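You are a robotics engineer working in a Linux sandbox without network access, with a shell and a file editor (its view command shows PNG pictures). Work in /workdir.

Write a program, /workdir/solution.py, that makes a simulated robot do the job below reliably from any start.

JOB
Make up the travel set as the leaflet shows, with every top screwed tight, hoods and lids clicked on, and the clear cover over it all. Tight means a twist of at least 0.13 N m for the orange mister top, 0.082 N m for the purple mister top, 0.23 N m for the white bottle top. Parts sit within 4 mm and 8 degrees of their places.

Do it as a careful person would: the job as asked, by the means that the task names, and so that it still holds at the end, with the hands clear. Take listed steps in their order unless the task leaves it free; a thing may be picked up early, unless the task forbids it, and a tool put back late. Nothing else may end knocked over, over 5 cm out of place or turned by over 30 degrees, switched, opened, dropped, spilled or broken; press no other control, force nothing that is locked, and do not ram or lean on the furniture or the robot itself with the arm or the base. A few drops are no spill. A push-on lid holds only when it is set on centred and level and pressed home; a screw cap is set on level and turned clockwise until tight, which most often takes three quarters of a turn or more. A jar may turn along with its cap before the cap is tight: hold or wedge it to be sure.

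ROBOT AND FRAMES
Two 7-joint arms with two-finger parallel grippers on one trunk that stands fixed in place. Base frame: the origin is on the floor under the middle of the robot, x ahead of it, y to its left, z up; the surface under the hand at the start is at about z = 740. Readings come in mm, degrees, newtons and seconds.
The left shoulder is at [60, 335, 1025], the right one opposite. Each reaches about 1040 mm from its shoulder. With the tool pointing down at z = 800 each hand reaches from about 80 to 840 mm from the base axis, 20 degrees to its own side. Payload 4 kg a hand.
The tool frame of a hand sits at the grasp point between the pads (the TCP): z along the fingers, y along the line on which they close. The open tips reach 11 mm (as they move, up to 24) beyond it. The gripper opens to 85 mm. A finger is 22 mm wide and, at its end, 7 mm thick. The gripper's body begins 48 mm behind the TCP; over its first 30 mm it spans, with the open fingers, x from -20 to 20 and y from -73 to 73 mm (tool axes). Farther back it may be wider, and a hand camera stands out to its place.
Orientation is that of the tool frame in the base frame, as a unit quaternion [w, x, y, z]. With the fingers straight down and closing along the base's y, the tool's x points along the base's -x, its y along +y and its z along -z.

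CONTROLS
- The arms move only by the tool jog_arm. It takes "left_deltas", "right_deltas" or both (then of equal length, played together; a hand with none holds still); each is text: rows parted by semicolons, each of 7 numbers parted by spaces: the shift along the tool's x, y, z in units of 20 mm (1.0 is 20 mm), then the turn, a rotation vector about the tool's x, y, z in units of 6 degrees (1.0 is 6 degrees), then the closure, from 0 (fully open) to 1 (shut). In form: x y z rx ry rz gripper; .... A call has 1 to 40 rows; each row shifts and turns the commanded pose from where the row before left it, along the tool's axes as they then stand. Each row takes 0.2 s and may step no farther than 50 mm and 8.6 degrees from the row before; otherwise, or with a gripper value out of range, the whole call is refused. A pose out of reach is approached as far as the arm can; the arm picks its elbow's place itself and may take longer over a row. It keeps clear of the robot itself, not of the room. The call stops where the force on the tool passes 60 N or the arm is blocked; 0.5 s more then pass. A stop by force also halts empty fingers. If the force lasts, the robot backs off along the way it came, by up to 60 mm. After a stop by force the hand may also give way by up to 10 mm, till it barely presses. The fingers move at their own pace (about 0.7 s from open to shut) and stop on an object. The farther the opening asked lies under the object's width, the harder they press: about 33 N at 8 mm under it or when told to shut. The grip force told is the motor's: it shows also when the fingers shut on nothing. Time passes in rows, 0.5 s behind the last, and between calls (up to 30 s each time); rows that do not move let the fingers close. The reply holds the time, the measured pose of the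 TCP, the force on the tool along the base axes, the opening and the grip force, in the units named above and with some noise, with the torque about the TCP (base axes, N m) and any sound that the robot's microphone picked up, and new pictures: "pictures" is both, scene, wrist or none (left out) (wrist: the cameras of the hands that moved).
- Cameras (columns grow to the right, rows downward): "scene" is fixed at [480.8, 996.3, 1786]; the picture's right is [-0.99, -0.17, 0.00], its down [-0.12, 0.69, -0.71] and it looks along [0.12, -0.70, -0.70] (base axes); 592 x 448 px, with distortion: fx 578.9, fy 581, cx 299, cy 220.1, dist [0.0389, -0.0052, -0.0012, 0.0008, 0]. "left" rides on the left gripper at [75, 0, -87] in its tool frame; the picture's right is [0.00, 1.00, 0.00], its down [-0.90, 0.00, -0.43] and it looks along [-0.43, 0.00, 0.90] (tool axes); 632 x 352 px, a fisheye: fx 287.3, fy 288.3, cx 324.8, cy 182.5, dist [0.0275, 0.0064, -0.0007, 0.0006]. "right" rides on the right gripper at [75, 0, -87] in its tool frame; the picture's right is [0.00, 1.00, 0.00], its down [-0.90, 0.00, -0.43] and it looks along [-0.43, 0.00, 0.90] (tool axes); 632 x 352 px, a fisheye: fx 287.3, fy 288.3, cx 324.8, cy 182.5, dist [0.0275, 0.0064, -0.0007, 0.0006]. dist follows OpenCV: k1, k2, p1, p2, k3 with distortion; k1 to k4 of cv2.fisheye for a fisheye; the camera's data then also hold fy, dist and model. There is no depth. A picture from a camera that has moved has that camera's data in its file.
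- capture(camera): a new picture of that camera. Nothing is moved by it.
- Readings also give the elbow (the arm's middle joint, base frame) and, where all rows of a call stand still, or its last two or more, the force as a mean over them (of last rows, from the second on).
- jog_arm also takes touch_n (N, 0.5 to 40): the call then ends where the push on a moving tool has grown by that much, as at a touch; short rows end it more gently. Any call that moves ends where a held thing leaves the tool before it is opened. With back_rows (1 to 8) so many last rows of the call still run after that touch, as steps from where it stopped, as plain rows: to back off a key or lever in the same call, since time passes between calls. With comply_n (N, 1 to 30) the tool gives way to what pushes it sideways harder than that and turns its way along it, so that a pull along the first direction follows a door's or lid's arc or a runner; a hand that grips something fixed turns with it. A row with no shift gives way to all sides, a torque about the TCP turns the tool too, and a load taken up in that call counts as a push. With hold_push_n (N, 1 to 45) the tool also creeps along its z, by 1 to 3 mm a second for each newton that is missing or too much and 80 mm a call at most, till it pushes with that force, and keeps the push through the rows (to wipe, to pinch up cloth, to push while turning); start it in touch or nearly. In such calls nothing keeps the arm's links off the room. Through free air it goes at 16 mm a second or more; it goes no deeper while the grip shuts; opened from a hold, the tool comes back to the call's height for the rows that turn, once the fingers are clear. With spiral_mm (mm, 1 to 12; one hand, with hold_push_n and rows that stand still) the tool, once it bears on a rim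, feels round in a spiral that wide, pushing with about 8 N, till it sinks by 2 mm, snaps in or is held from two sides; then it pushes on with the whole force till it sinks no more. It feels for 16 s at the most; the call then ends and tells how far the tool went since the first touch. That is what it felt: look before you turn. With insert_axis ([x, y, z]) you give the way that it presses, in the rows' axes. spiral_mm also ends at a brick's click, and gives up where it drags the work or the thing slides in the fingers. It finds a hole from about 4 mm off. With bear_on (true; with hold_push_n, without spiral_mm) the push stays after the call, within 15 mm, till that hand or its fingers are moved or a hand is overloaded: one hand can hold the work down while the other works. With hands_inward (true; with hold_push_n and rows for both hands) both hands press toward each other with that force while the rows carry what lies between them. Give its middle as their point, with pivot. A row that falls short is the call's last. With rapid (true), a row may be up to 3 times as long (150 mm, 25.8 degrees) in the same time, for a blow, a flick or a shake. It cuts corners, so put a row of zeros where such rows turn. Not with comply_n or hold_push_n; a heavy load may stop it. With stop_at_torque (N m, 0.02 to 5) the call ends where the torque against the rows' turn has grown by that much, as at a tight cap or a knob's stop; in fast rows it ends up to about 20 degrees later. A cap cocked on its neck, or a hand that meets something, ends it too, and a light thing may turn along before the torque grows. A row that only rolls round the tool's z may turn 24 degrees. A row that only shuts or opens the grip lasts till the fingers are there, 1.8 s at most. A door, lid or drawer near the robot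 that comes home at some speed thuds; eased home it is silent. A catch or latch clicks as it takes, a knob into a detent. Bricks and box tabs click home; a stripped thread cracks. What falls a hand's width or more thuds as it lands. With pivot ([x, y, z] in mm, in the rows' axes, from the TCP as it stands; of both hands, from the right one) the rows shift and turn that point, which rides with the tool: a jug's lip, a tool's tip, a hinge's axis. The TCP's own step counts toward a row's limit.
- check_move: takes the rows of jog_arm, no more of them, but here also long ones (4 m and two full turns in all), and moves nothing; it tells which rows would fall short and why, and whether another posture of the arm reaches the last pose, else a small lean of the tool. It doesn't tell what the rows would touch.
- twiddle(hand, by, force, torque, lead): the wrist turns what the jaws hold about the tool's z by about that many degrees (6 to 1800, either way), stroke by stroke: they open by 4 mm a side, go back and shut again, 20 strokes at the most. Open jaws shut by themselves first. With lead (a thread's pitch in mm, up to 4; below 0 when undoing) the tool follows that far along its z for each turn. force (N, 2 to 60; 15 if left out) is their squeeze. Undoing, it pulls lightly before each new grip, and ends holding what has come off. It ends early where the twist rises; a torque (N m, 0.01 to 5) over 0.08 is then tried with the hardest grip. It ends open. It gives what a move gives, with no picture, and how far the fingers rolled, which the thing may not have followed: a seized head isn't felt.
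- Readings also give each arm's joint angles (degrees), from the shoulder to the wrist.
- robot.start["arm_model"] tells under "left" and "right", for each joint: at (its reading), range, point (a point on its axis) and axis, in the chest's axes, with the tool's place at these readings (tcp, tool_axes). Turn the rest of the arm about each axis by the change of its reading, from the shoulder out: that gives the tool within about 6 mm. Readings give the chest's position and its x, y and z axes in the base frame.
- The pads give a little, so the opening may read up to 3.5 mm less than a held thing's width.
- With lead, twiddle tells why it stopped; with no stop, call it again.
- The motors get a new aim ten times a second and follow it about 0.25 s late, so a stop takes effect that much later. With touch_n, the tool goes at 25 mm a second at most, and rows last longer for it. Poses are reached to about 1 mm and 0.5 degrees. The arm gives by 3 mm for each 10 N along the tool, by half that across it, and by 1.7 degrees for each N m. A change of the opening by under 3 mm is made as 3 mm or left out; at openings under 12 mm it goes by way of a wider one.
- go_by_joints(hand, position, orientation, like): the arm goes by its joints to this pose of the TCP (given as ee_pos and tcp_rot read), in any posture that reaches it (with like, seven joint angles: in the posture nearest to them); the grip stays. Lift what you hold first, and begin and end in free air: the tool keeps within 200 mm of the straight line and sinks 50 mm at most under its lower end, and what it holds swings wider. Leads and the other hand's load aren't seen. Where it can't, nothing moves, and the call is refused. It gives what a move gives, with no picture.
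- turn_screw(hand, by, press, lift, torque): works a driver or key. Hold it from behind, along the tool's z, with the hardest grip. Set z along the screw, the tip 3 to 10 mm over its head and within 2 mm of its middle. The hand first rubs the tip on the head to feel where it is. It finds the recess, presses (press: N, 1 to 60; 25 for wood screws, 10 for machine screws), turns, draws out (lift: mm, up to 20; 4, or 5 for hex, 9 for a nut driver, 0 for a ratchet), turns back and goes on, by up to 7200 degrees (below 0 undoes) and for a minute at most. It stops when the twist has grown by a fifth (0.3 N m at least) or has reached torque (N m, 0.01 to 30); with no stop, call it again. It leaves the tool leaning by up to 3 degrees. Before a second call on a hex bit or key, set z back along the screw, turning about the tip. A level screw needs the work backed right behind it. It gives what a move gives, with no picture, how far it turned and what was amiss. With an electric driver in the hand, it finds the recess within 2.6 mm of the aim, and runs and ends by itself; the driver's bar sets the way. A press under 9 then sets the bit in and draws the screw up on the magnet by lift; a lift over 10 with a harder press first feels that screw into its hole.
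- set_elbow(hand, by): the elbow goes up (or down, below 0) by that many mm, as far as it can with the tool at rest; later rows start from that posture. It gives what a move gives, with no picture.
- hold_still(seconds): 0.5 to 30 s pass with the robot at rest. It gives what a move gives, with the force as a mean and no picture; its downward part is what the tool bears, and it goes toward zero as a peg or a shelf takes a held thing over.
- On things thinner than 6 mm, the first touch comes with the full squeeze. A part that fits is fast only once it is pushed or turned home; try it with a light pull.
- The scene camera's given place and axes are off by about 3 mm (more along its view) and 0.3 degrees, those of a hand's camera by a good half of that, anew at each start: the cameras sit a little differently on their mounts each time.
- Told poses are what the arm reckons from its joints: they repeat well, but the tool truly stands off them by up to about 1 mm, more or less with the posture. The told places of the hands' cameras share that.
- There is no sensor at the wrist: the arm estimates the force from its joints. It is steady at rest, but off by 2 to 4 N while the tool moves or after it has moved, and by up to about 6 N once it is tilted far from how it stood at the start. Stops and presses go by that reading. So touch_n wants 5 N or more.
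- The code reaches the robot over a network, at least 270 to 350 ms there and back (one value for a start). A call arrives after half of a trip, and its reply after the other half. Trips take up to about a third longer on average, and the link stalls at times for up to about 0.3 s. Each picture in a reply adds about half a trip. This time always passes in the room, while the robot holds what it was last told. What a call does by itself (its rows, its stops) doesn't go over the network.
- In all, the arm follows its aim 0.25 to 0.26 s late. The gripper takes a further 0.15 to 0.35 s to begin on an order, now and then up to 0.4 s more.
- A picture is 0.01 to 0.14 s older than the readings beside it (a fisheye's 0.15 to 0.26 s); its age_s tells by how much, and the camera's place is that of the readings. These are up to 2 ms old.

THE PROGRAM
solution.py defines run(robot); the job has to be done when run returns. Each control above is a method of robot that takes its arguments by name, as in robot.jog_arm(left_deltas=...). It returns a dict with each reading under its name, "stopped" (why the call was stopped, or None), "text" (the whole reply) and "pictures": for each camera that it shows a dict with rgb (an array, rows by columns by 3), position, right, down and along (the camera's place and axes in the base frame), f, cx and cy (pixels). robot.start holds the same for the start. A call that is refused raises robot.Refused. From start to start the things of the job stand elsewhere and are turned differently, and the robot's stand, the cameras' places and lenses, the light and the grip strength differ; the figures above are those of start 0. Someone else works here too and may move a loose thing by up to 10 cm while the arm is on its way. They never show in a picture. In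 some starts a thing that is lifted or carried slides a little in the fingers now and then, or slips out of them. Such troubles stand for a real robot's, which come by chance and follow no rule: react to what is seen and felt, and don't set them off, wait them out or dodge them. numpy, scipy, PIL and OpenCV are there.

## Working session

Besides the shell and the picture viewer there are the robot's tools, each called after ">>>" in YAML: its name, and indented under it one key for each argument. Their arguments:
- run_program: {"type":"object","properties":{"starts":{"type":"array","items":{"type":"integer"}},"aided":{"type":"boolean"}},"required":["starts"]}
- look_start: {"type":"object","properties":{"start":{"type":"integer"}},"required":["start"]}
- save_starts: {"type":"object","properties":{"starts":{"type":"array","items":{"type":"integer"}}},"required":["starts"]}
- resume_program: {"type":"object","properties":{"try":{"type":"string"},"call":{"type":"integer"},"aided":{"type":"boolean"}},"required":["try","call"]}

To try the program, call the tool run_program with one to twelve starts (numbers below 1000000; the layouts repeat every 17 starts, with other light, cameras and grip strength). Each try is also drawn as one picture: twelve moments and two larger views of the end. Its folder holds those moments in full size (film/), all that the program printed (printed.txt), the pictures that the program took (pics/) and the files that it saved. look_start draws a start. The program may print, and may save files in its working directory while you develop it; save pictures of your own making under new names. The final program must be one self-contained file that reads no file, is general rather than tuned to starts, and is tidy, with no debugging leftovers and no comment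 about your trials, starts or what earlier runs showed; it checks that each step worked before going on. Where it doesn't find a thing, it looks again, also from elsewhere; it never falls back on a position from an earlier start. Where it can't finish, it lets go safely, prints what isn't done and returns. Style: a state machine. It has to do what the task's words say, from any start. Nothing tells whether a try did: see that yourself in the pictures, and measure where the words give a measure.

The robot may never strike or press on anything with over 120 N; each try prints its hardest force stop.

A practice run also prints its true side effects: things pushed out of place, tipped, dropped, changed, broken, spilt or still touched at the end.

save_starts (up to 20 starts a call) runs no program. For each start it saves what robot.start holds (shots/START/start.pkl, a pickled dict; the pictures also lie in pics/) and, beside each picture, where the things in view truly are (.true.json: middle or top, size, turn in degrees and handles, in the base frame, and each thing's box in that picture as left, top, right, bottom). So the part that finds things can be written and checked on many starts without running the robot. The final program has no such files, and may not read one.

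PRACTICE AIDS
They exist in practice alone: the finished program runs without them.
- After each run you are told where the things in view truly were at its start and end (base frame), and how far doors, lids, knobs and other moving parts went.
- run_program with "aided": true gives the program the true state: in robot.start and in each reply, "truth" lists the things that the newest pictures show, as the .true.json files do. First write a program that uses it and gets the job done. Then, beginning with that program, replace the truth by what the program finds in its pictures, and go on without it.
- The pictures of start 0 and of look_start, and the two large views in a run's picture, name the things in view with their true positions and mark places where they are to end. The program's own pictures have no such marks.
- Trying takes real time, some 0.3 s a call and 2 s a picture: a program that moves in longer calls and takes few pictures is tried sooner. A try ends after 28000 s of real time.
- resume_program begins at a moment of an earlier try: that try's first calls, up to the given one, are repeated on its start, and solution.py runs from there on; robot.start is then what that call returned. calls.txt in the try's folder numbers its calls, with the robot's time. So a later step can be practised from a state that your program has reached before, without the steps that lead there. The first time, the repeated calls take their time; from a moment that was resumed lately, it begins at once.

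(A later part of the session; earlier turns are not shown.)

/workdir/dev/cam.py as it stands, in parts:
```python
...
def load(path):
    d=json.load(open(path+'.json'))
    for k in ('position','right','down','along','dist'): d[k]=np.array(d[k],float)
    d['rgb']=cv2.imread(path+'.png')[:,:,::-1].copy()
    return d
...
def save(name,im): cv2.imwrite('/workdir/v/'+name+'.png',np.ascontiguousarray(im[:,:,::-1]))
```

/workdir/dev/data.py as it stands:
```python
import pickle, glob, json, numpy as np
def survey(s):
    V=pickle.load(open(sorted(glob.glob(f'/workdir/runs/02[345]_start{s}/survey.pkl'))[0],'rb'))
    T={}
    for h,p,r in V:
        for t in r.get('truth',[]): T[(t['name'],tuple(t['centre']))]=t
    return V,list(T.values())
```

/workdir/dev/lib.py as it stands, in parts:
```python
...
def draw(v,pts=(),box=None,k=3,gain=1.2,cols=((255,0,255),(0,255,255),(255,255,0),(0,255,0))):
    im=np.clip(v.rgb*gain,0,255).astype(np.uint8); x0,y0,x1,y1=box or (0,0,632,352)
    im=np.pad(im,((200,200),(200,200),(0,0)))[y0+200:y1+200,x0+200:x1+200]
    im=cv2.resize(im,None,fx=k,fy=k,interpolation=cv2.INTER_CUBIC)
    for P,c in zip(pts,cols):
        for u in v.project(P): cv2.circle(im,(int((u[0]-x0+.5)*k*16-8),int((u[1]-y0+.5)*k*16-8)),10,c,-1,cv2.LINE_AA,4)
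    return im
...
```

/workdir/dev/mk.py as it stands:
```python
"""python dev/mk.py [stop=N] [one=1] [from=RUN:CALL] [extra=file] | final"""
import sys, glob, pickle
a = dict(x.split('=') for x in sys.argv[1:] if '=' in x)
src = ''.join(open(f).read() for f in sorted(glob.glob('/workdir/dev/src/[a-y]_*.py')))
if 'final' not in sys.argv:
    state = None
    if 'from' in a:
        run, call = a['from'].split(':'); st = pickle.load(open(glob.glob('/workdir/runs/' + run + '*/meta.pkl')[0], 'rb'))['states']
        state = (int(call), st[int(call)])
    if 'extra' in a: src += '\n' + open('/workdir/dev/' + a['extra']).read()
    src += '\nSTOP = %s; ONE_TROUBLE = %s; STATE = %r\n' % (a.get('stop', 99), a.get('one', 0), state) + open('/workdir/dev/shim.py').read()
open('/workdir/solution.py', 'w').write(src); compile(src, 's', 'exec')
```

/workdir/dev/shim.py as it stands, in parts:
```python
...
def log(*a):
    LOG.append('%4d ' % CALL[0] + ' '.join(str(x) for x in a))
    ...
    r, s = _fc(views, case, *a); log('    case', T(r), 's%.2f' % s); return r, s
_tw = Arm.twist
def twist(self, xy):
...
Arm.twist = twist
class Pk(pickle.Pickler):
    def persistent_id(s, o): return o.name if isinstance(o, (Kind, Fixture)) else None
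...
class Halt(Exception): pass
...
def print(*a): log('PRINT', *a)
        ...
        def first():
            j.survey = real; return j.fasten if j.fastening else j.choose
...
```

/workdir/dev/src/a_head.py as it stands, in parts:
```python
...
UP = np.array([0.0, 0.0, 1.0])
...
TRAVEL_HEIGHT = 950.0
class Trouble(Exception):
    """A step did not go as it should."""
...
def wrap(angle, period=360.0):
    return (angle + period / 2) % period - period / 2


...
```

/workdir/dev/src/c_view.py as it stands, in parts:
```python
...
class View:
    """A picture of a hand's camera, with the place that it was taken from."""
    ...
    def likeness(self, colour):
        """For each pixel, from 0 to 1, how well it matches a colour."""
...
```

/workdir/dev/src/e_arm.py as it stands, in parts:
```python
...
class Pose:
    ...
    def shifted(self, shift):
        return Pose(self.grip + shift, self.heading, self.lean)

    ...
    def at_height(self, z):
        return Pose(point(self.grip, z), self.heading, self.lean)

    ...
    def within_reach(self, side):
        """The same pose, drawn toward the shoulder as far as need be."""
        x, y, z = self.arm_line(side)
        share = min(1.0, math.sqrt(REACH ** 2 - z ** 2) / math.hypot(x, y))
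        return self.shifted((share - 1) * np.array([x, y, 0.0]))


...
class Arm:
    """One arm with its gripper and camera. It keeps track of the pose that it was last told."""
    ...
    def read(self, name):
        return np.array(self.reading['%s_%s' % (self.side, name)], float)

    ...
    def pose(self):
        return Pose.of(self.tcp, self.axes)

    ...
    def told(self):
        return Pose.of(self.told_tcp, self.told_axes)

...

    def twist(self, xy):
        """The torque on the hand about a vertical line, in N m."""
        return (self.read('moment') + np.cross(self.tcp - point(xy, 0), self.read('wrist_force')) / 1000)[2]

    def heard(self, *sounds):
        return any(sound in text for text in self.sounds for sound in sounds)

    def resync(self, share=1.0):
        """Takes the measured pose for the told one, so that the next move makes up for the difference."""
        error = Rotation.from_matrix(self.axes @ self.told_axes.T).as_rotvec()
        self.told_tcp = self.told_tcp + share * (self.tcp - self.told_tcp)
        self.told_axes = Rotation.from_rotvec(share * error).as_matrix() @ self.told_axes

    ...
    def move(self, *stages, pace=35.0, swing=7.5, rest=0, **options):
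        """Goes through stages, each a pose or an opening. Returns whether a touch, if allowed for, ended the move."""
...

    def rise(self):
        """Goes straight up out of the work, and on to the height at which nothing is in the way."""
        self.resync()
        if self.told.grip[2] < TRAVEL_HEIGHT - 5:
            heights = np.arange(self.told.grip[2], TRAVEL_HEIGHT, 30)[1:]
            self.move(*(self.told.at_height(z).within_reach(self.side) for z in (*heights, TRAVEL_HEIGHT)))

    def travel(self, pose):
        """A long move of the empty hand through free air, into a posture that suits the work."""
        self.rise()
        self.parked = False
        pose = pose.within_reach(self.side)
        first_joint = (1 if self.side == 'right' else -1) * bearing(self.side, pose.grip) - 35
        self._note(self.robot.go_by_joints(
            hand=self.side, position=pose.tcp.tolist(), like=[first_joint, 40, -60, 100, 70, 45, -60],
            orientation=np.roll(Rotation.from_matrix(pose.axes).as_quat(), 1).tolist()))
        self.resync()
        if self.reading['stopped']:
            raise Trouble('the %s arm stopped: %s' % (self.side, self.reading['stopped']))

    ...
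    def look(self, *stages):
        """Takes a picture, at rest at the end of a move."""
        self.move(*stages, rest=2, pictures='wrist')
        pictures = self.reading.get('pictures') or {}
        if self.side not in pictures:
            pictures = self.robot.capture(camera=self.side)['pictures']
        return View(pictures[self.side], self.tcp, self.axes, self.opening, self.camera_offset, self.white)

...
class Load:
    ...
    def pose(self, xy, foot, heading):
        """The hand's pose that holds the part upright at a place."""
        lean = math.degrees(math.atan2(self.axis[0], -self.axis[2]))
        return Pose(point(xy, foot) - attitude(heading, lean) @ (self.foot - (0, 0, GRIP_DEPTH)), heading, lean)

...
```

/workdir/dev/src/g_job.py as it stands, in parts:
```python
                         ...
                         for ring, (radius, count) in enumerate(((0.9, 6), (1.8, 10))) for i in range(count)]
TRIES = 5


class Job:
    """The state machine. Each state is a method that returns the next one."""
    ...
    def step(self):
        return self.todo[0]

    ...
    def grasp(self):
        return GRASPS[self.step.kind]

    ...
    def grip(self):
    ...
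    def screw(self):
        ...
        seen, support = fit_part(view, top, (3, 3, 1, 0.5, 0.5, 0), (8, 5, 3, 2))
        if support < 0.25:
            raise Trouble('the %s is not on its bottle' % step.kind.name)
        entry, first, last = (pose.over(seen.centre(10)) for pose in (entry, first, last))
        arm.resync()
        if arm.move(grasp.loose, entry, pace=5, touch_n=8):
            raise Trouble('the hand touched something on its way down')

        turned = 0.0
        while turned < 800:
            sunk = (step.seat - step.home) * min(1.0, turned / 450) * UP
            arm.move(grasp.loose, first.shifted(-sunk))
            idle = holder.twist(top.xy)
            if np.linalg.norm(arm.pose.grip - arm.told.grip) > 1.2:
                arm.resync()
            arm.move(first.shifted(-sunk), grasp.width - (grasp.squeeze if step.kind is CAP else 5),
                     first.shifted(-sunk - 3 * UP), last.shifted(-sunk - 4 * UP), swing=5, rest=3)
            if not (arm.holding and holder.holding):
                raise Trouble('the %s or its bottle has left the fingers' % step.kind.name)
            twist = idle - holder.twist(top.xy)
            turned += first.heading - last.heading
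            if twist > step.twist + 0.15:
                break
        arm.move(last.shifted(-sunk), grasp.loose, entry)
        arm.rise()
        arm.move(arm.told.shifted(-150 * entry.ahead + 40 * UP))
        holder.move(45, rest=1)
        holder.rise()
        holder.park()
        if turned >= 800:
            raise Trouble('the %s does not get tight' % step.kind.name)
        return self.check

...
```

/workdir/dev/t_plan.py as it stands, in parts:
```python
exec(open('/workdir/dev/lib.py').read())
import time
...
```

```bash
cd /workdir && python - <<'EOF'
import re
p='dev/src/g_job.py'; s=open(p).read()
old=s[s.index("        turned = 0.0\n        while turned < 800:"):s.index("        arm.move(last.shifted(-sunk), grasp.loose, entry)")]
new='''        at_rest, turned, tight = holder.pose.heading, 0.0, 0
        while turned < 800 and tight < 2:
            sunk = (step.seat - step.home) * min(1.0, turned / 450) * UP
            arm.move(grasp.loose, first.shifted(-sunk), first.shifted(-sunk), grasp.width - grasp.squeeze,
                     first.shifted(-sunk - 3 * UP), last.shifted(-sunk - 4 * UP), swing=6, rest=2)
            if not (arm.holding and holder.holding):
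                raise Trouble('the %s or its bottle has left the fingers' % step.kind.name)
            twist = wrap(at_rest - holder.pose.heading) / GIVE
            log('    stroke %.0f twist %.2f' % (turned, twist), arm.pose.grip - arm.told.grip)
            turned += first.heading - last.heading
            tight = tight + 1 if twist > max(1.25 * step.twist, 0.25) else 0
'''
s=s.replace(old,new).replace("        if turned >= 800:\n","        if tight < 2:\n").replace("TRIES = 5\n","TRIES = 5\n# Degrees by which a hand gives for each N m.\nGIVE = 1.7\n")
s=s.replace("""        arm.rise()
        view = arm.look(pose.within_reach(arm.side).at_height(TRAVEL_HEIGHT), self.grasp.wide + 10, pose.within_reach(arm.side))
""","""        arm.rise(pose.grip[2])
        view = arm.look(self.grasp.wide + 10, pose.within_reach(arm.side))
""")
open(p,'w').write(s)
p='dev/src/e_arm.py'; s=open(p).read()
old=s[s.index("    def rise(self):"):s.index("    def travel(self, pose):")]
new='''    def rise(self, height=TRAVEL_HEIGHT):
        """Goes straight up out of the work, and on to a height at which nothing is in the way."""
        self.resync()
        if self.told.grip[2] < height - 5:
            heights = np.arange(self.told.grip[2], height, 30)[1:]
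            self.move(*(self.told.at_height(z).within_reach(self.side) for z in (*heights, height)))

'''
s=s.replace(old,new)
old=s[s.index("    def twist(self, xy):"):s.index("    def heard(self")]
s=s.replace(old,'')
open(p,'w').write(s)
p='dev/shim.py'; s=open(p).read()
old=s[s.index("_tw = Arm.twist"):s.index("class Pk(")]
s=s.replace(old,'')
open(p,'w').write(s)
EOF
python dev/mk.py one=1 from=029:267
```

```text
(no output)
```

>>> resume_program:
  try: "029_start0"
  call: 267
  aided: true

```text
start 0: the program ran to its end; ended at 1251 s after 182 calls; force stops 0; side effects: none; picture: runs/032_start0/film.png
truly, at the start (base frame, mm): travel case middle [733.0, 34.0, 755.0], turned -96.0 degrees; mister bottle middle [632.0, -172.0, 785.0], turned -102.0 degrees; mister bottle middle [641.0, -237.0, 785.0], turned -86.0 degrees; green squeeze bottle middle [606.0, 38.0, 783.0], turned -95.0 degrees; yellow squeeze bottle middle [536.0, -132.0, 783.0], turned -110.0 degrees; pink squeeze bottle middle [565.0, -18.0, 783.0], turned -95.0 degrees; cream pot middle [584.0, 211.0, 755.0], turned -81.0 degrees; cream pot middle [543.0, 115.0, 755.0], turned -74.0 degrees; travel funnel middle [563.0, 290.0, 767.0], turned -107.0 degrees; dropper middle [725.0, -347.0, 788.0], turned -114.0 degrees; cream spatula middle [746.0, -301.0, 785.0], turned -114.0 degrees; case cover middle [734.0, 432.0, 806.0], turned -3.0 degrees; orange mister top middle [773.0, -242.0, 803.0], turned -114.0 degrees; orange mister hood middle [652.0, -306.0, 752.0], turned -89.0 degrees; purple mister top middle [796.0, -192.0, 803.0], turned -114.0 degrees; purple mister hood middle [581.0, -367.0, 752.0], turned -70.0 degrees
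truly, at the end (base frame, mm): travel case middle [737.0, 34.0, 755.0], turned -96.0 degrees; mister bottle middle [781.0, 150.0, 793.0], turned -73.0 degrees; mister bottle middle [774.0, 90.0, 793.0], turned -35.0 degrees; green squeeze bottle middle [768.0, 30.0, 791.0], turned -41.0 degrees; yellow squeeze bottle middle [761.0, -29.0, 791.0], turned -95.0 degrees; pink squeeze bottle middle [755.0, -89.0, 791.0], turned -124.0 degrees; cream pot middle [584.0, 211.0, 755.0], turned -81.0 degrees; cream pot middle [543.0, 115.0, 755.0], turned -74.0 degrees; travel funnel middle [563.0, 290.0, 767.0], turned -107.0 degrees; dropper middle [725.0, -347.0, 788.0], turned -114.0 degrees; cream spatula middle [746.0, -302.0, 785.0], turned -114.0 degrees; case cover middle [734.0, 432.0, 806.0], turned -3.0 degrees; orange mister top middle [781.0, 150.0, 809.0], turned -177.0 degrees; orange mister hood middle [781.0, 150.0, 854.0], turned -58.0 degrees; purple mister top middle [774.0, 90.0, 809.0], turned 178.0 degrees; purple mister hood middle [774.0, 90.0, 854.0], turned -75.0 degrees
left | 10 | cpu 26 |  371 !! TROUBLE approach the white bottle top is not where it was seen |  391 !! TROUBLE approach the white bottle top is not where it was seen |  411 !! TROUBLE approach the white bottle top is not where it was seen |  431 !! TROUBLE approach the white bottle top is not where it was seen |  446 !! TROUBLE choose no white bottle top is to be seen
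```

```bash
cd /workdir; cut -c1-210 runs/032_start0/log.txt | head -150
```

```text
 267 == choose orange hood at well 1
 267     plan right orange ho(652.0,-306.0,740.0 y0.0 ax0.0,0.0) take 3 leave 34 lean 37 None
 267 == approach orange hood at well 1
 268   . jog r 715s [772.58  90.77 950.23] h30.9 l37.1 r-0.4 F [1.0, 1.4, -2.1] o 47.2 0.0 J   
 269   . go_ r 718s [ 651.85 -306.62  949.85] h2.6 l37.2 r0.3 F [0.0, 1.9, -0.8] o 47.2 0.2 J [-36  35 -58 107  75  32 -64]  
 270   . jog r 720s [ 652.13 -306.41  949.73] h2.7 l37.1 r0.3 F [0.0, 2.0, -0.9] o 35.3 0.0 J   
 270     truth travel case [736, 34] y-96 t0 [740, 770]; orange mister [652, -306] y-89 t0 [740, 764]; purple mister [581, -367] y-70 t0 [740, 764]
 271   . jog r 723s [ 651.68 -305.29  787.4 ] h3.0 l36.8 r-0.2 F [-0.3, 2.1, -1.0] o 35.3 0.0 J   
 271     truth travel case [736, 34] y-96 t0 [740, 770]; orange mister [652, -306] y-89 t0 [740, 764]; purple mister [581, -367] y-70 t0 [740, 764]
 271     fit orange ho(651.0,-306.0,740.0 y0.0 ax0.0,0.0) -> orange ho(651.4,-306.1,740.0 y0.0 ax0.0,-0.0) top [ 651.38 -306.11  763.99] s0.80
 271 == grip orange hood at well 1
 272   . jog r 725s [ 651.08 -305.29  784.  ] h3.0 l36.8 r-0.2 F [0.6, 0.5, -1.4] o 35.3 0.1 J   
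 273   . jog r 727s [ 651.18 -305.29  759.5 ] h3.0 l36.8 r-0.2 F [-0.4, 1.9, 0.1] o 35.3 0.1 J  {'touch_n': 8} 
 274   . jog r 729s [ 651.18 -305.39  759.4 ] h3.0 l36.8 r-0.2 F [-0.4, 1.8, 0.1] o 21.4 18.6 J   
 274 == aim orange hood at well 1
 275   . jog r 731s [ 650.88 -304.49  789.3 ] h3.0 l36.8 r-0.2 F [-0.2, 1.7, -1.2] o 21.4 19.0 J   
 276   . jog r 738s [753.09 132.36 887.58] h33.6 l36.7 r0.2 F [0.3, 0.8, 0.4] o 21.4 18.9 J   
 277   . jog r 739s [752.79 132.25 888.18] h33.6 l36.7 r0.1 F [0.3, 0.8, 0.4] o 21.4 18.8 J   
 277     truth travel case [736, 34] y-96 t0 [740, 770]; orange mister [753, 132] y-59 t0 [869, 893]; purple mister [581, -367] y-70 t0 [740, 764]
 277     fit orange ho(753.0,132.2,868.8 y30.6 ax-0.1,0.4) -> orange ho(753.2,132.1,868.8 y30.6 ax-0.1,0.4) top [753.12 132.27 892.76] s0.73
 277     case case(736.5,34.4,740.0 y-96.4 ax0.0,0.0) s0.92
 277     fit orange mi(780.7,150.2,824.5 y-96.1 ax0.0,0.0) -> orange mi(780.5,149.8,824.4 y-96.1 ax-1.3,0.6) top [779.66 150.21 862.42] s0.73
 277 == insert orange hood at well 1
 278   . jog r 742s [778.49 150.86 887.98] h33.6 l36.7 r0.2 F [2.1, 0.7, -1.6] o 21.4 18.6 J   
 279   . jog r 743s [778.61 150.86 885.3 ] h33.6 l36.9 r0.2 F [2.4, 0.3, 0.5] o 21.4 18.9 J   
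 280   . jog r 744s [779.26 149.98 884.02] h34.1 l37.0 r-0.3 F [0.7, 1.3, -1.4] o 21.4 18.7 J   
 281   . jog r 747s [779.36 150.4  862.22] h34.1 l37.1 r-0.4 F [0.8, 0.3, 2.8] o 21.4 18.7 J  {'touch_n': 6} 
 281 == press orange hood at well 1
 282   . jog r 748s [779.59 150.22 862.15] h34.1 l37.3 r-0.3 F [2.6, 0.9, 5.0] o 21.4 19.2 J   
 283   . jog r 750s [779.81 150.15 861.98] h34.2 l37.5 r-0.3 F [1.8, 0.0, 7.5] o 21.4 19.2 J   
 284   . jog r 751s [779.63 149.75 861.09] h34.0 l37.6 r-0.4 F [2.4, -0.5, 9.0] o 21.4 18.8 J   ['heard: snap']
 285   . jog r 753s [779.38 149.89 861.23] h34.0 l37.1 r-0.2 F [2.3, -0.6, 0.9] o 21.4 18.9 J   
 285 == release orange hood at well 1
 286   . jog r 754s [778.69 150.06 859.06] h34.1 l36.6 r-0.4 F [0.9, 0.4, -0.8] o 28.7 0.1 J   
 287   . jog r 756s [778.06 150.3  889.39] h34.1 l36.8 r0.2 F [0.6, 1.6, -1.6] o 28.7 0.1 J   
 287 == check orange hood at well 1
 288   . jog r 757s [778.54 150.78 899.71] h34.2 l36.9 r-0.3 F [2.2, 1.6, -0.2] o 28.7 0.1 J   
 289   . jog r 759s [781.17 150.17 899.81] h34.1 l37.0 r-0.1 F [0.0, 0.5, -2.2] o 44.9 0.0 J   
 289     truth travel case [736, 34] y-96 t0 [740, 770]; orange mister [780, 150] y-58 t0 [842, 866]; purple mister [581, -367] y-70 t0 [740, 764]
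 289     case case(736.7,34.1,740.0 y-96.3 ax0.0,0.0) s0.90
 289     fit orange ho(780.7,149.9,842.0 y-96.4 ax0.0,0.0) -> orange ho(780.2,149.6,842.0 y-96.4 ax0.0,0.0) top [780.17 149.57 865.98] s0.82
 289 PRINT done: orange hood at well 1
 289 == choose purple hood at well 2
 289     plan right purple ho(582.0,-366.0,740.0 y0.0 ax0.0,0.0) take 37 leave 31 lean 37 None
 289 == approach purple hood at well 2
 290   . jog r 761s [781.26 150.99 950.52] h34.2 l37.0 r-0.2 F [1.8, 1.7, -2.8] o 44.9 0.1 J   
 291   . go_ r 766s [ 582.52 -366.44  950.55] h36.8 l37.3 r-0.0 F [0.3, 0.9, -0.6] o 44.9 0.1 J [-69  56 -87 107  55  41   5]  
 292   . jog r 768s [ 582.73 -366.28  950.34] h36.6 l37.2 r0.0 F [0.3, 0.9, -0.5] o 34.6 0.0 J   
 292     truth travel case [736, 34] y-96 t0 [740, 770]; orange mister [780, 150] y-58 t0 [842, 866]; purple mister [581, -367] y-70 t0 [740, 764]
 293   . jog r 771s [ 581.09 -365.81  787.61] h36.6 l36.9 r0.1 F [1.0, 1.3, -3.3] o 34.6 0.1 J   
 293     truth travel case [736, 34] y-96 t0 [740, 770]; orange mister [780, 150] y-58 t0 [842, 866]; purple mister [581, -367] y-70 t0 [740, 764]
 293     fit purple ho(581.0,-367.0,740.0 y0.0 ax0.0,0.0) -> purple ho(580.7,-366.8,740.0 y0.0 ax-0.0,0.0) top [ 580.75 -366.85  763.99] s0.61
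 293 == grip purple hood at well 2
 294   . jog r 772s [ 579.51 -366.64  783.4 ] h36.4 l36.9 r0.1 F [-0.1, 0.4, -0.7] o 34.6 0.1 J   
 295   . jog r 774s [ 580.71 -366.64  784.1 ] h36.4 l36.9 r0.1 F [0.4, 0.8, -1.1] o 34.6 0.0 J   
 296   . jog r 775s [ 580.99 -366.31  759.31] h36.6 l36.9 r0.1 F [2.5, -0.2, -0.7] o 34.6 0.1 J  {'touch_n': 8} 
 297   . jog r 778s [ 581.09 -366.51  759.71] h36.6 l36.9 r0.1 F [2.4, -0.2, -0.8] o 21.1 19.3 J   
 297 == aim purple hood at well 2
 298   . jog r 779s [ 580.51 -367.34  789.5 ] h36.4 l36.9 r0.1 F [2.1, -0.5, -0.2] o 21.1 19.2 J   
 299   . jog r 786s [746.26  72.74 886.97] h30.7 l36.6 r0.2 F [0.9, -0.7, 0.5] o 21.1 18.9 J   
 300   . jog r 787s [746.26  72.46 887.17] h30.8 l36.6 r0.0 F [0.9, -0.7, 0.4] o 21.1 19.1 J   
 300     truth travel case [736, 34] y-96 t0 [740, 770]; orange mister [780, 150] y-58 t0 [842, 866]; purple mister [746, 72] y-75 t0 [868, 892]
 300     fit purple ho(745.8,72.2,867.5 y-5.8 ax0.3,0.1) -> purple ho(746.1,72.2,867.5 y-5.8 ax0.3,0.1) top [746.2   72.28 891.47] s0.65
 300     case case(736.6,34.2,740.0 y-96.4 ax0.0,0.0) s0.93
 300     fit purple mi(774.1,90.4,824.5 y-96.2 ax0.0,0.0) -> purple mi(774.1,90.3,824.5 y-96.2 ax-0.5,-0.4) top [773.76  90.09 862.48] s0.71
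 300 == insert purple hood at well 2
 301   . jog r 790s [774.26  89.26 886.67] h30.8 l36.6 r0.0 F [0.9, -0.2, 0.6] o 21.1 19.2 J   
 302   . jog r 791s [774.    90.11 887.82] h30.7 l37.0 r-0.1 F [0.7, 2.5, -0.5] o 21.1 18.7 J   
 303   . jog r 792s [774.22  90.11 884.54] h30.7 l37.2 r-0.1 F [1.3, -0.3, -0.4] o 21.1 19.3 J   
 304   . jog r 794s [774.52  89.61 885.14] h30.7 l37.2 r-0.1 F [0.5, 0.6, 2.6] o 21.1 19.4 J   
 305   . jog r 795s [774.12  90.51 885.44] h30.7 l37.2 r-0.1 F [2.0, 0.8, 0.7] o 21.1 19.2 J   
 306   . jog r 796s [773.57  90.51 884.26] h30.7 l36.5 r0.2 F [1.0, 1.0, -0.2] o 21.1 18.9 J   
 307   . jog r 798s [773.8   90.11 885.02] h30.7 l37.0 r-0.1 F [3.2, 0.4, -0.7] o 21.1 19.4 J   
 308   . jog r 801s [773.62  90.31 862.24] h30.7 l37.2 r-0.1 F [0.5, 0.0, 2.4] o 21.1 19.0 J  {'touch_n': 6} 
 308 == press purple hood at well 2
 309   . jog r 802s [773.57  90.65 862.08] h30.8 l37.5 r-0.1 F [1.1, 0.5, 4.6] o 21.1 18.6 J   
 310   . jog r 804s [773.67  90.45 860.98] h30.8 l37.5 r-0.1 F [1.4, -0.5, 7.1] o 21.1 19.2 J   ['heard: snap']
 311   . jog r 805s [773.42  90.31 861.04] h30.7 l37.2 r-0.1 F [2.8, 0.0, 1.6] o 21.1 18.9 J   
 311 == release purple hood at well 2
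 312   . jog r 807s [773.62  90.11 859.04] h30.7 l37.2 r-0.1 F [3.2, 0.9, -1.3] o 29.7 0.0 J   
 313   . jog r 808s [773.12  90.21 889.54] h30.7 l37.2 r-0.1 F [-0.1, 0.3, 0.0] o 29.0 0.0 J   
 313 == check purple hood at well 2
 314   . jog r 809s [773.22  90.14 899.24] h30.8 l37.2 r-0.2 F [1.3, 0.4, -2.0] o 29.0 0.0 J   
 315   . jog r 812s [774.22  90.55 899.51] h30.7 l37.0 r0.2 F [2.5, -0.1, -2.0] o 45.2 0.1 J   
 315     truth travel case [736, 34] y-96 t0 [740, 770]; orange mister [780, 150] y-58 t0 [842, 866]; purple mister [774, 90] y-75 t0 [842, 866]
 315     case case(736.9,34.1,740.0 y-96.5 ax0.0,0.0) s0.92
 315     fit purple ho(774.5,90.3,842.0 y-96.4 ax0.0,0.0) -> purple ho(774.2,90.3,842.0 y-96.4 ax0.0,0.0) top [774.23  90.26 865.98] s0.83
 315 PRINT done: purple hood at well 2
 315 == choose white bottle top at well 3
 315     plan left white bot(524.0,-192.0,740.0 y0.0 ax0.0,0.0) take -49 leave -7 lean 37 None
 315 == approach white bottle top at well 3
 316   . jog r 814s [774.74  90.42 950.58] h30.8 l36.7 r-0.3 F [1.1, 1.4, -0.8] o 45.2 0.0 J   
 317   . go_ r 820s [ 399.86 -450.13 1039.78] h-20.0 l10.0 r0.1 F [1.0, 0.6, 0.3] o 45.5 0.0 J [-93  19 -93 104  24  68 -26]  
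 318   . go_ l 826s [ 524.48 -191.95  950.14] h-48.6 l37.2 r0.1 F [2.4, 0.6, -1.1] o 44.9 0.1 J [ 20  45 -51  86  65  37 -47]  
 319   . jog l 828s [ 524.08 -192.25  949.84] h-48.6 l37.2 r0.1 F [2.3, 0.6, -1.1] o 40.9 0.1 J   
 319     truth travel case [736, 34] y-96 t0 [740, 770]; orange mister [780, 150] y-177 t0 [756, 862]; purple mister [774, 90] y178 t0 [756, 862]
 320   . jog l 830s [ 522.85 -192.35  785.47] h-48.7 l36.6 r-0.2 F [2.6, 0.2, -0.6] o 40.9 0.0 J   
 320     truth travel case [736, 34] y-96 t0 [740, 770]; orange mister [780, 150] y-177 t0 [756, 862]; purple mister [774, 90] y178 t0 [756, 862]
 320     fit white bot(523.5,-191.5,740.0 y0.0 ax0.0,0.0) -> white bot(523.6,-191.9,740.0 y-0.0 ax0.0,-0.0) top [ 523.64 -191.87  762.01] s0.76
 320 == grip white bottle top at well 3
 321   . jog l 832s [ 523.34 -191.77  782.07] h-48.7 l36.7 r-0.1 F [1.6, -0.2, -1.1] o 40.9 0.0 J   
 322   . jog l 834s [ 523.03 -191.06  758.56] h-48.6 l36.6 r-0.0 F [1.5, 0.8, -1.4] o 40.9 0.0 J  {'touch_n': 8} 
 323   . jog l 835s [ 522.83 -190.96  758.56] h-48.6 l36.6 r-0.0 F [1.5, 0.8, -1.2] o 26.7 27.2 J   
 323 == aim white bottle top at well 3
 324   . jog l 837s [ 522.87 -191.88  788.29] h-48.6 l36.8 r-0.1 F [1.8, -1.1, -1.7] o 26.7 27.5 J   
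 325   . jog l 842s [731.93  35.68 859.09] h-7.4 l36.8 r-0.0 F [2.4, 0.3, -1.3] o 26.7 27.0 J   
 326   . jog l 843s [731.73  35.48 859.19] h-7.4 l36.8 r-0.0 F [2.3, 0.3, -1.4] o 26.7 27.6 J   
 326     truth travel case [736, 34] y-96 t0 [740, 770]; orange mister [780, 150] y-177 t0 [756, 862]; purple mister [774, 90] y178 t0 [756, 862]
 326     fit white bot(733.0,35.3,840.6 y41.3 ax-0.2,0.0) -> white bot(733.0,35.4,840.7 y41.3 ax-0.2,0.0) top [732.89  35.41 862.71] s0.85
 326     case case(736.1,33.9,740.0 y-96.3 ax0.0,0.0) s0.91
 326     fit green bot(766.9,30.6,748.0 y-96.0 ax0.0,0.0) -> green bot(766.8,30.6,748.0 y-96.0 ax0.6,0.3) top [767.67  31.01 833.95] s0.84
 326 == insert white bottle top at well 3
 327   . jog l 845s [766.23  30.85 858.99] h-7.5 l36.8 r0.0 F [2.9, 0.4, -0.1] o 26.7 27.4 J   
 328   . jog l 847s [766.13  31.98 855.39] h-7.4 l36.8 r-0.0 F [1.3, 1.1, -0.9] o 26.7 27.3 J   
 329   . jog l 848s [766.53  30.68 855.09] h-7.4 l36.8 r-0.0 F [3.3, 0.2, -0.7] o 26.7 27.1 J   
 330   . jog l 849s [766.59  30.9  855.86] h-7.1 l36.5 r0.1 F [2.3, 1.1, -1.1] o 26.7 27.6 J   
 331   . jog l 852s [766.51  30.4  843.48] h-7.1 l36.7 r0.0 F [2.0, 1.1, 3.6] o 26.7 27.9 J  {'touch_n': 6} 
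 331 == release white bottle top at well 3
 332   . jog l 854s [766.27  30.3  843.55] h-7.1 l36.4 r0.1 F [2.9, 0.3, -1.5] o 34.0 0.0 J   
 333   . jog l 855s [766.27  31.4  870.15] h-7.1 l36.4 r0.1 F [2.2, 1.0, -0.8] o 34.0 0.0 J   
 333 == fasten white bottle top at well 3
 333 == screw white bottle top at well 3
 334   . jog l 857s [766.27  31.3  949.45] h-7.1 l36.4 r0.1 F [1.7, 0.6, -1.1] o 34.0 0.0 J   
 335   . go_ l 862s [ 400.41  450.12 1040.29] h19.9 l10.2 r0.0 F [2.3, 0.2, -1.3] o 34.0 0.2 J [-93  19 -92 104  24  68 -26]  
 336   . go_ r 867s [ 727.68 -165.61 1000.05] h78.8 l58.0 r-0.0 F [1.8, -1.6, -2.0] o 45.2 0.0 J [ -32   86 -110   58   52   72   52]  
 337   . go_ l 874s [705.03  48.37 950.38] h-16.1 l69.9 r-0.0 F [3.9, -0.7, -2.6] o 34.0 0.2 J [ 43  42  20 115  -9 -43 -10]  
 338   . jog l 877s [725.12  43.06 899.18] h-16.2 l69.9 r-0.1 F [3.3, -1.9, -1.9] o 85.1 0.0 J   
 338     truth travel case [736, 34] y-96 t0 [740, 770]; orange mister [780, 150] y-177 t0 [756, 862]; purple mister [774, 90] y178 t0 [756, 862]
 338     case case(736.3,34.5,740.0 y-96.2 ax0.0,0.0) s0.90
 339   . jog l 879s [725.11  43.06 899.51] h-16.7 l70.1 r-0.0 F [2.5, 0.4, -1.7] o 45.2 0.1 J   
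 340   . jog l 881s [764.31  32.26 885.31] h-16.7 l70.1 r-0.0 F [3.8, -0.8, -0.8] o 45.2 0.0 J   
 341   . jog l 882s [763.24  31.98 884.7 ] h-16.1 l70.0 r-0.1 F [3.9, -1.2, -1.6] o 45.2 0.1 J   
 342   . jog l 887s [762.84  32.28 794.4 ] h-16.1 l70.0 r-0.1 F [3.8, -0.9, -0.2] o 45.2 0.1 J  {'touch_n': 8} 
 343   . jog l 889s [762.72  32.36 794.38] h-16.2 l69.9 r-0.1 F [3.8, -0.8, -0.1] o 35.6 32.3 J   
 344   . jog r 892s [767.29  30.47 949.92] h78.7 l57.9 r-0.0 F [2.3, -0.2, -1.0] o 40.3 0.0 J   
 345   . jog r 894s [766.9   30.38 868.94] h78.7 l58.0 r0.1 F [2.0, -1.2, -1.5] o 40.3 0.2 J   
 345     truth travel case [736, 34] y-96 t0 [740, 770]; orange mister [780, 150] y-177 t0 [756, 862]; purple mister [774, 90] y178 t0 [756, 862]
 345     fit white bot(767.1,31.2,825.0 y-96.3 ax0.0,0.0) -> white bot(768.3,29.1,825.1 y-96.3 ax0.0,-0.1) top [768.27  29.04 847.11] s0.78
 346   . jog r 896s [768.71  29.27 844.24] h78.6 l58.0 r-0.0 F [0.6, -2.6, -0.2] o 34.3 0.1 J  {'touch_n': 8} 
 347   . jog r 901s [767.94  30.08 843.87] h51.6 l58.2 r0.1 F [-0.5, 0.1, 2.3] o 26.7 32.1 J   
 347     stroke 0 twist -0.15 [-0.32  1.03  3.87]
 348   . jog r 908s [768.6   29.92 844.18] h51.8 l58.2 r-0.1 F [-1.5, -0.2, 4.4] o 26.7 32.7 J   
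 348     stroke 38 twist -0.04 [0.34 0.87 4.51]
 349   . jog r 915s [768.32  29.28 843.15] h51.6 l58.1 r0.1 F [0.1, 1.6, 4.0] o 26.7 26.4 J   
 349     stroke 75 twist -0.02 [0.06 0.23 3.82]
 350   . jog r 922s [768.35  29.8  843.2 ] h51.6 l58.4 r0.0 F [1.2, 1.4, 3.3] o 26.7 31.7 J   
 350     stroke 112 twist -0.10 [0.09 0.75 4.2 ]
 351   . jog r 928s [768.71  30.41 842.27] h51.6 l58.2 r-0.2 F [-1.7, -1.4, 2.0] o 26.7 25.9 J   
 351     stroke 150 twist -0.04 [0.45 1.35 3.6 ]
 352   . jog r 935s [768.71  30.6  842.57] h51.7 l58.2 r-0.0 F [0.3, -1.3, 1.8] o 26.7 32.1 J   
```

```bash
cd /workdir && cut -c1-330 runs/032_start0/log.txt | sed -n '150,400p' | grep -v "truth" | grep -v "  \. \(jog\|go_\)" | head -90; python - <<'EOF'
import pickle
m=pickle.load(open('/workdir/runs/029_start0/meta.pkl','rb'))
print(m['states'][267]['loose'])
EOF
cat dev/lib.py
```

```text
 352     stroke 188 twist -0.06 [0.45 1.55 4.23]
 353     stroke 225 twist -0.01 [0.82 1.67 4.17]
 354     stroke 262 twist -0.02 [0.87 1.84 4.81]
 355     stroke 300 twist -0.12 [0.94 2.47 5.14]
 356     stroke 338 twist -0.10 [1.14 2.47 4.58]
 357     stroke 375 twist -0.07 [1.08 2.11 4.48]
 358     stroke 412 twist 0.23 [1.5  2.69 5.43]
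 359     stroke 450 twist 0.49 [1.59 4.09 5.89]
 360     stroke 488 twist 0.46 [1.47 4.14 5.4 ]
 366 == check white bottle top at well 3
 367     case case(737.7,33.2,740.0 y-96.5 ax0.0,0.0) s0.90
 367     fit white bot(768.5,29.7,821.0 y-96.3 ax0.0,0.0) -> white bot(767.8,30.0,821.0 y-96.3 ax-0.0,0.0) top [767.8   30.05 843.04] s0.90
 367 PRINT done: white bottle top at well 3
 367 == choose white bottle top at well 4
 367     plan right white bot(572.0,-244.0,740.0 y0.0 ax0.0,0.0) take 10 leave 23 lean 37 None
 367 == approach white bottle top at well 4
 371     fit white bot(572.5,-243.5,740.0 y0.0 ax0.0,0.0) -> white bot(572.3,-244.0,740.0 y-0.0 ax-0.0,-0.0) top [ 572.29 -244.03  762.03] s0.86
 371 !! TROUBLE approach the white bottle top is not where it was seen
 371 PRINT approach: the white bottle top is not where it was seen
 371 == recover white bottle top at well 4
 374 == survey white bottle top at well 4
 386     case case(737.1,33.7,740.0 y-96.2 ax0.0,0.0) s0.75
 386     world ['case(737.1,33.7,740.0 y-96.2 ax0.0,0.0)', 'rack(759.0,-272.0,740.0 y-114.0 ax0.0,0.0)', 'spatula(746.8,-300.0,746.0 y-114.0 ax0.0,0.0)', 'dropper(725.4,-347.7,746.0 y-114.0 ax0.0,0.0)', 'cover(732.0,433.0,740.0 y0.0 ax0.0,0.0)', 'funnel(564.0,290.0,740.0 y0.0 ax0.0,0.0)', 'pot lid(734.0,276.0,740.0 y0.0 ax0.0,0.
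 386 == choose white bottle top at well 4
 386     plan right white bot(572.0,-244.0,740.0 y0.0 ax0.0,0.0) take 10 leave 24 lean 37 None
 386 == approach white bottle top at well 4
 391     fit white bot(572.5,-243.5,740.0 y0.0 ax0.0,0.0) -> white bot(572.0,-243.9,740.0 y-0.0 ax-0.0,-0.0) top [ 571.96 -243.94  762.02] s0.86
 391 !! TROUBLE approach the white bottle top is not where it was seen
 391 PRINT approach: the white bottle top is not where it was seen
 391 == recover white bottle top at well 4
 394 == survey white bottle top at well 4
 406     case case(737.1,33.6,740.0 y-96.2 ax0.0,0.0) s0.79
 406     world ['case(737.1,33.6,740.0 y-96.2 ax0.0,0.0)', 'rack(762.0,-266.0,740.0 y-114.0 ax0.0,0.0)', 'spatula(747.8,-299.0,746.0 y-114.0 ax0.0,0.0)', 'dropper(725.4,-347.7,746.0 y-114.0 ax0.0,0.0)', 'cover(732.0,430.0,740.0 y-6.0 ax0.0,0.0)', 'funnel(564.0,290.0,740.0 y0.0 ax0.0,0.0)', 'pot lid(734.0,276.0,740.0 y0.0 ax0.0,0
 406 == choose white bottle top at well 4
 406     plan right white bot(600.0,-320.0,740.0 y0.0 ax0.0,0.0) take 2 leave 24 lean 37 None
 406 == approach white bottle top at well 4
 411     fit white bot(593.5,-318.5,740.0 y0.0 ax0.0,0.0) -> white bot(594.2,-318.8,740.0 y0.0 ax0.0,-0.0) top [ 594.16 -318.84  761.99] s0.19
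 411 !! TROUBLE approach the white bottle top is not where it was seen
 411 PRINT approach: the white bottle top is not where it was seen
 411 == recover white bottle top at well 4
 414 == survey white bottle top at well 4
 426     case case(737.4,33.7,740.0 y-96.3 ax0.0,0.0) s0.81
 426     world ['case(737.4,33.7,740.0 y-96.3 ax0.0,0.0)', 'rack(759.0,-269.0,740.0 y-114.0 ax0.0,0.0)', 'spatula(746.8,-301.0,746.0 y-114.0 ax0.0,0.0)', 'dropper(725.4,-346.7,746.0 y-114.0 ax0.0,0.0)', 'cover(735.0,433.0,740.0 y0.0 ax0.0,0.0)', 'funnel(564.0,290.0,740.0 y0.0 ax0.0,0.0)', 'pot lid(734.0,276.0,740.0 y0.0 ax0.0,0.
 426 == choose white bottle top at well 4
 426     plan right white bot(600.0,-320.0,740.0 y0.0 ax0.0,0.0) take 2 leave 24 lean 37 None
 426 == approach white bottle top at well 4
 431     fit white bot(593.5,-318.5,740.0 y0.0 ax0.0,0.0) -> white bot(594.5,-319.4,740.0 y-0.0 ax0.0,-0.0) top [ 594.54 -319.37  762.  ] s0.20
 431 !! TROUBLE approach the white bottle top is not where it was seen
 431 PRINT approach: the white bottle top is not where it was seen
 431 == recover white bottle top at well 4
 434 == survey white bottle top at well 4
 446     case case(737.5,33.5,740.0 y-96.3 ax0.0,0.0) s0.75
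 446     world ['case(737.5,33.5,740.0 y-96.3 ax0.0,0.0)', 'rack(759.0,-272.0,740.0 y-114.0 ax0.0,0.0)', 'spatula(746.8,-301.0,746.0 y-114.0 ax0.0,0.0)', 'dropper(725.4,-346.7,746.0 y-114.0 ax0.0,0.0)', 'cover(732.0,430.0,740.0 y0.0 ax0.0,0.0)', 'funnel(564.0,290.0,740.0 y0.0 ax0.0,0.0)', 'pot lid(734.0,276.0,740.0 y0.0 ax0.0,0.
 446 == choose white bottle top at well 4
 446 !! TROUBLE choose no white bottle top is to be seen
 446 PRINT choose: no white bottle top is to be seen
 446 == give_up white bottle top at well 4
 446 == finish white bottle top at well 4
 449 PRINT Not done: white bottle top at well 4, white bottle top at well 5, cream pot at well 6, cream pot at well 7, pot lid at well 6, pot lid at well 7, funnel at well 8, dropper at well 9, spatula at well 10, cover
[('spatula', [745.764217492347, -301.97409101749105], 746.0, -114.0), ('dropper', [725.427385338557, -346.65136389962106], 746.0, -114.0), ('cover', [735, 430], 740.0, 0.0), ('funnel', [564, 290], 740.0, 0.0), ('pot lid', [734, 276], 740.0, 0.0), ('pot lid', [640, 290], 740.0, 0.0), ('cream pot', [542, 114], 740.0, 0.0), ('cream pot', [584, 210], 740.0, 0.0), ('purple hood', [582, -366], 740.0, 0.0), ('orange hood', [652, -306], 740.0, 0.0), ('white bottle top', [572, -244], 740.0, 0.0), ('white bottle top', [600, -320], 740.0, 0.0), ('white bottle top', [524, -192], 740.0, 0.0)]
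import sys, glob, pickle, json
sys.path.insert(0,'/workdir/dev')
exec(''.join(open(f).read() for f in sorted(glob.glob('/workdir/dev/src/[a-y]_*.py'))))
np.set_printoptions(suppress=True, precision=2, linewidth=200)
from cam import tile, save
from data import survey
def qmat(q): return Rotation.from_quat([q[1], q[2], q[3], q[0]]).as_matrix()
def mkview(h,p,r,offset=(0,0,0),white=None): return View(p,np.array(r[h+'_ee_pos'],float),qmat(r[h+'_tcp_rot']),r[h+'_opening'],np.array(offset,float),white)
def oldview(path,offset=(0,0,0)):
    p,r=pickle.load(open(path,'rb'))
    h=min(HANDS,key=lambda h:np.linalg.norm(p['position']-r[h+'_ee_pos']))
    return mkview(h,p,r,offset),r
def sviews(s,cal=True):
    V,T=survey(s); out=[]
    for h in ('right','left'):
        vs=[mkview(*v) for v in V if v[0]==h]; o=camera_offset(vs) if cal else np.zeros(3); w=np.median([v.table for v in vs],0)
        out+=[mkview(*v,o,w) for v in V if v[0]==h]
    return out,T
def draw(v,pts=(),box=None,k=3,gain=1.2,cols=((255,0,255),(0,255,255),(255,255,0),(0,255,0))):
    im=np.clip(v.rgb*gain,0,255).astype(np.uint8); x0,y0,x1,y1=box or (0,0,632,352)
    im=np.pad(im,((200,200),(200,200),(0,0)))[y0+200:y1+200,x0+200:x1+200]
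    im=cv2.resize(im,None,fx=k,fy=k,interpolation=cv2.INTER_CUBIC)
    for P,c in zip(pts,cols):
        for u in v.project(P): cv2.circle(im,(int((u[0]-x0+.5)*k*16-8),int((u[1]-y0+.5)*k*16-8)),10,c,-1,cv2.LINE_AA,4)
    return im
NAMES={MISTER:'mister bottle',GREEN:'green sq',YELLOW:'yellow sq',PINK:'pink sq',ORANGE_TOP:'orange mister top',PURPLE_TOP:'purple mister top',ORANGE_HOOD:'orange mister hood',PURPLE_HOOD:'purple mister hood',CAP:'white bottle top',POT:'cream pot',LID:'lid',FUNNEL:'funnel',DROPPER:'dropper',SPATULA:'spatula'}
KINDS={k.name:k for k in list(NAMES)+[CASE,RACK,COVER]}
def world(s): return [Thing(KINDS[n],np.array(xy,float),f,y) for n,xy,f,y in pickle.load(open('/workdir/dev/worlds.pkl','rb'))[s]]
```

```bash
cd /workdir && sed -n '/ 352   \./,/ 366 ==/p' runs/032_start0/log.txt | cut -c1-150; cat >> dev/lib.py <<'EOF'
_META={}
def rview(run,call):
    d=glob.glob('/workdir/runs/%s*'%run)[0]
    if d not in _META: _META[d]=pickle.load(open(d+'/meta.pkl','rb'))
    side,p,tcp,tool,op,off,white=_META[d][call]
    f=[x for x in glob.glob(d+'/pics/*_%s.png'%side) if int(x.split('/')[-1].split('_')[0])==call]
    p=dict(p,rgb=cv2.imread(f[0])[...,::-1].copy()); return View(p,tcp,tool,op,off,white)
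EOF
ls runs/032_start0/pics | head -8; python - <<'EOF'
exec(open('/workdir/dev/lib.py').read())
a=rview('032',371); b=rview('032',411)
save(np.vstack([np.hstack([draw(v,k=1,gain=1.0),np.repeat((np.clip(v.likeness('white'),0,1)*255).astype(np.uint8)[...,None],3,2)]) for v in (a,b)]),'a')
print(a.table,b.table)
EOF
```

```text
 352   . jog r 935s [768.71  30.6  842.57] h51.7 l58.2 r-0.0 F [0.3, -1.3, 1.8] o 26.7 32.1 J   
 352     stroke 188 twist -0.06 [0.45 1.55 4.23]
 353   . jog r 940s [769.08  30.73 842.17] h52.0 l58.1 r-0.0 F [-1.2, -1.5, 2.8] o 26.7 26.5 J   
 353     stroke 225 twist -0.01 [0.82 1.67 4.17]
 354   . jog r 947s [769.13  30.9  842.47] h51.7 l58.2 r0.2 F [-1.0, -0.6, 3.4] o 26.7 26.8 J   
 354     stroke 262 twist -0.02 [0.87 1.84 4.81]
 355   . jog r 954s [769.2   31.52 842.48] h51.8 l58.2 r-0.1 F [-1.6, -1.3, 3.2] o 26.4 32.2 J   
 355     stroke 300 twist -0.12 [0.94 2.47 5.14]
 356   . jog r 960s [769.4   31.52 841.58] h51.8 l58.2 r-0.1 F [-0.6, -1.8, 1.9] o 26.7 26.9 J   
 356     stroke 338 twist -0.10 [1.14 2.47 4.58]
 357   . jog r 968s [769.34  31.16 841.15] h51.4 l58.1 r-0.1 F [0.2, 0.2, 1.5] o 26.7 32.3 J   
 357     stroke 375 twist -0.07 [1.08 2.11 4.48]
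 358   . jog r 974s [769.76  31.74 841.77] h52.2 l58.2 r0.1 F [-0.7, -1.1, 2.9] o 26.7 27.2 J   
 358     stroke 412 twist 0.23 [1.5  2.69 5.43]
 359   . jog r 980s [769.86  33.14 841.89] h52.9 l58.3 r-0.0 F [2.7, 0.6, 3.4] o 26.7 32.0 J   
 359     stroke 450 twist 0.49 [1.59 4.09 5.89]
 360   . jog r 986s [769.73  33.19 841.4 ] h52.3 l58.4 r-0.2 F [4.1, 4.2, 0.7] o 26.7 26.6 J   
 360     stroke 488 twist 0.46 [1.47 4.14 5.4 ]
 361   . jog r 989s [768.9   31.77 846.02] h78.6 l57.9 r-0.1 F [2.6, -0.9, -1.4] o 33.7 0.1 J   
 362   . jog r 991s [769.42  31.95 950.2 ] h78.5 l57.8 r-0.0 F [1.5, -0.5, -1.5] o 33.7 0.2 J   
 363   . jog r 994s [ 740.2  -114.83  989.32] h78.6 l57.9 r-0.1 F [3.3, 0.6, -2.5] o 33.7 0.1 J   
 364   . jog l 995s [762.52  31.86 794.48] h-16.2 l69.9 r-0.1 F [3.2, -0.5, -1.4] o 45.2 0.0 J   
 365   . jog l 997s [762.81  32.14 950.67] h-16.2 l69.9 r0.2 F [4.0, -1.2, -2.2] o 45.5 0.2 J   
 366   . go_ l 1004s [ 399.86  450.04 1039.78] h20.2 l10.0 r-0.1 F [0.9, -0.4, -1.0] o 45.5 0.0 J [-93  19 -92 105  24  68 -26]  
 366 == check white bottle top at well 3
316_right.json
316_right.png
320_right.json
320_right.png
321_right.json
321_right.png
327_right.json
327_right.pngTraceback (most recent call last):
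  File "<stdin>", line 2, in <module>
  File "<string>", line 35, in rview
IndexError: list index out of range
```

```bash
cd /workdir && ls runs/032_start0/pics | grep png | tr '\n' ' '; python - <<'EOF'
import pickle
m=pickle.load(open('/workdir/runs/032_start0/meta.pkl','rb'))
print([k for k in m if isinstance(k,int)])
EOF
cat runs/032_start0/pics/316_right.json | head -c 600
```

```text
316_right.png 320_right.png 321_right.png 327_right.png 340_right.png 343_right.png 344_right.png 351_right.png 367_right.png 371_left.png 372_left.png 379_left.png 391_left.png 399_right.png 423_right.png 426_right.png 427_right.png 432_right.png 434_right.png 435_right.png 436_right.png 440_left.png 441_left.png 442_left.png 443_left.png 447_right.png 448_right.png 454_right.png 455_right.png 456_right.png 457_right.png 461_left.png 462_left.png 463_left.png 464_left.png 468_right.png 469_right.png 475_right.png 476_right.png 477_right.png 478_right.png 482_left.png 483_left.png 484_left.png 485_left.png 489_right.png 490_right.png 496_right.png 497_right.png 498_right.png 499_right.png 503_left.png 504_left.png 505_left.png 506_left.png [270, 271, 277, 289, 292, 293, 300, 315, 319, 320, 326, 338, 345, 367, 370, 371, 376, 377, 378, 379, 383, 384, 385, 386, 390, 391, 396, 397, 398, 399, 403, 404, 405, 406, 410, 411, 416, 417, 418, 419, 423, 424, 425, 426, 430, 431, 436, 437, 438, 439, 443, 444, 445, 446]
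{"position": [774.2, 90.4, 1024.5], "right": [0.5117, -0.8592, 0.0025], "down": [-0.8416, -0.5018, -0.1998], "along": [0.173, 0.1001, -0.9798], "f": 287.3, "cx": 324.8, "cy": 182.5, "fy": 288.3, "dist": [0.0275, 0.0064, -0.0007, 0.0006], "model": "fisheye", "age_s": 0.227}
```

```bash
cd /workdir && python - <<'EOF'
s=open('/workdir/dev/lib.py').read()
i=s.index("    f=[x for x in glob.glob(d+'/pics/*_%s.png'")
s=s[:i]+'''    if d+'p' not in _META:
        fs=sorted((f for f in glob.glob(d+'/pics/*.png') if 'scene' not in f),key=lambda f:int(f.split('/')[-1].split('_')[0])); calls=sorted(k for k in _META[d] if isinstance(k,int)); M={}; i=0
        pos=[json.load(open(f[:-3]+'json'))['position'] if os.path.exists(f[:-3]+'json') else (0,0,0) for f in fs]
        for c in calls:
            for j in range(i,len(fs)):
                if np.linalg.norm(np.subtract(pos[j],_META[d][c][1]['position']))<0.15: M[c]=fs[j]; i=j+1; break
        _META[d+'p']=M
    p=dict(p,rgb=cv2.imread(_META[d+'p'][call])[...,::-1].copy()); v=View(p,tcp,tool,op,off,white); v.call=call; return v
import os
def meta(run): return pickle.load(open(glob.glob('/workdir/runs/%s*'%run)[0]+'/meta.pkl','rb'))
def gray(m): return np.repeat((np.clip(m,0,1)*255).astype(np.uint8)[...,None],3,2)
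'''
open('/workdir/dev/lib.py','w').write(s)
exec(s)
a=rview('032',371); b=rview('032',411)
save(np.vstack([np.hstack([draw(v,k=1,gain=1.0),gray(v.likeness('white'))]) for v in (a,b)]),'a')
print(a.table,b.table)
EOF
```

```text
Traceback (most recent call last):
  File "<stdin>", line 18, in <module>
  File "/workdir/dev/cam.py", line 44, in save
    def save(name,im): cv2.imwrite('/workdir/v/'+name+'.png',np.ascontiguousarray(im[:,:,::-1]))
                                   ~~~~~~~~~~~~~^~~~~
numpy._core._exceptions._UFuncNoLoopError: ufunc 'add' did not contain a loop with signature matching types (dtype('<U11'), dtype('uint8')) -> None
```

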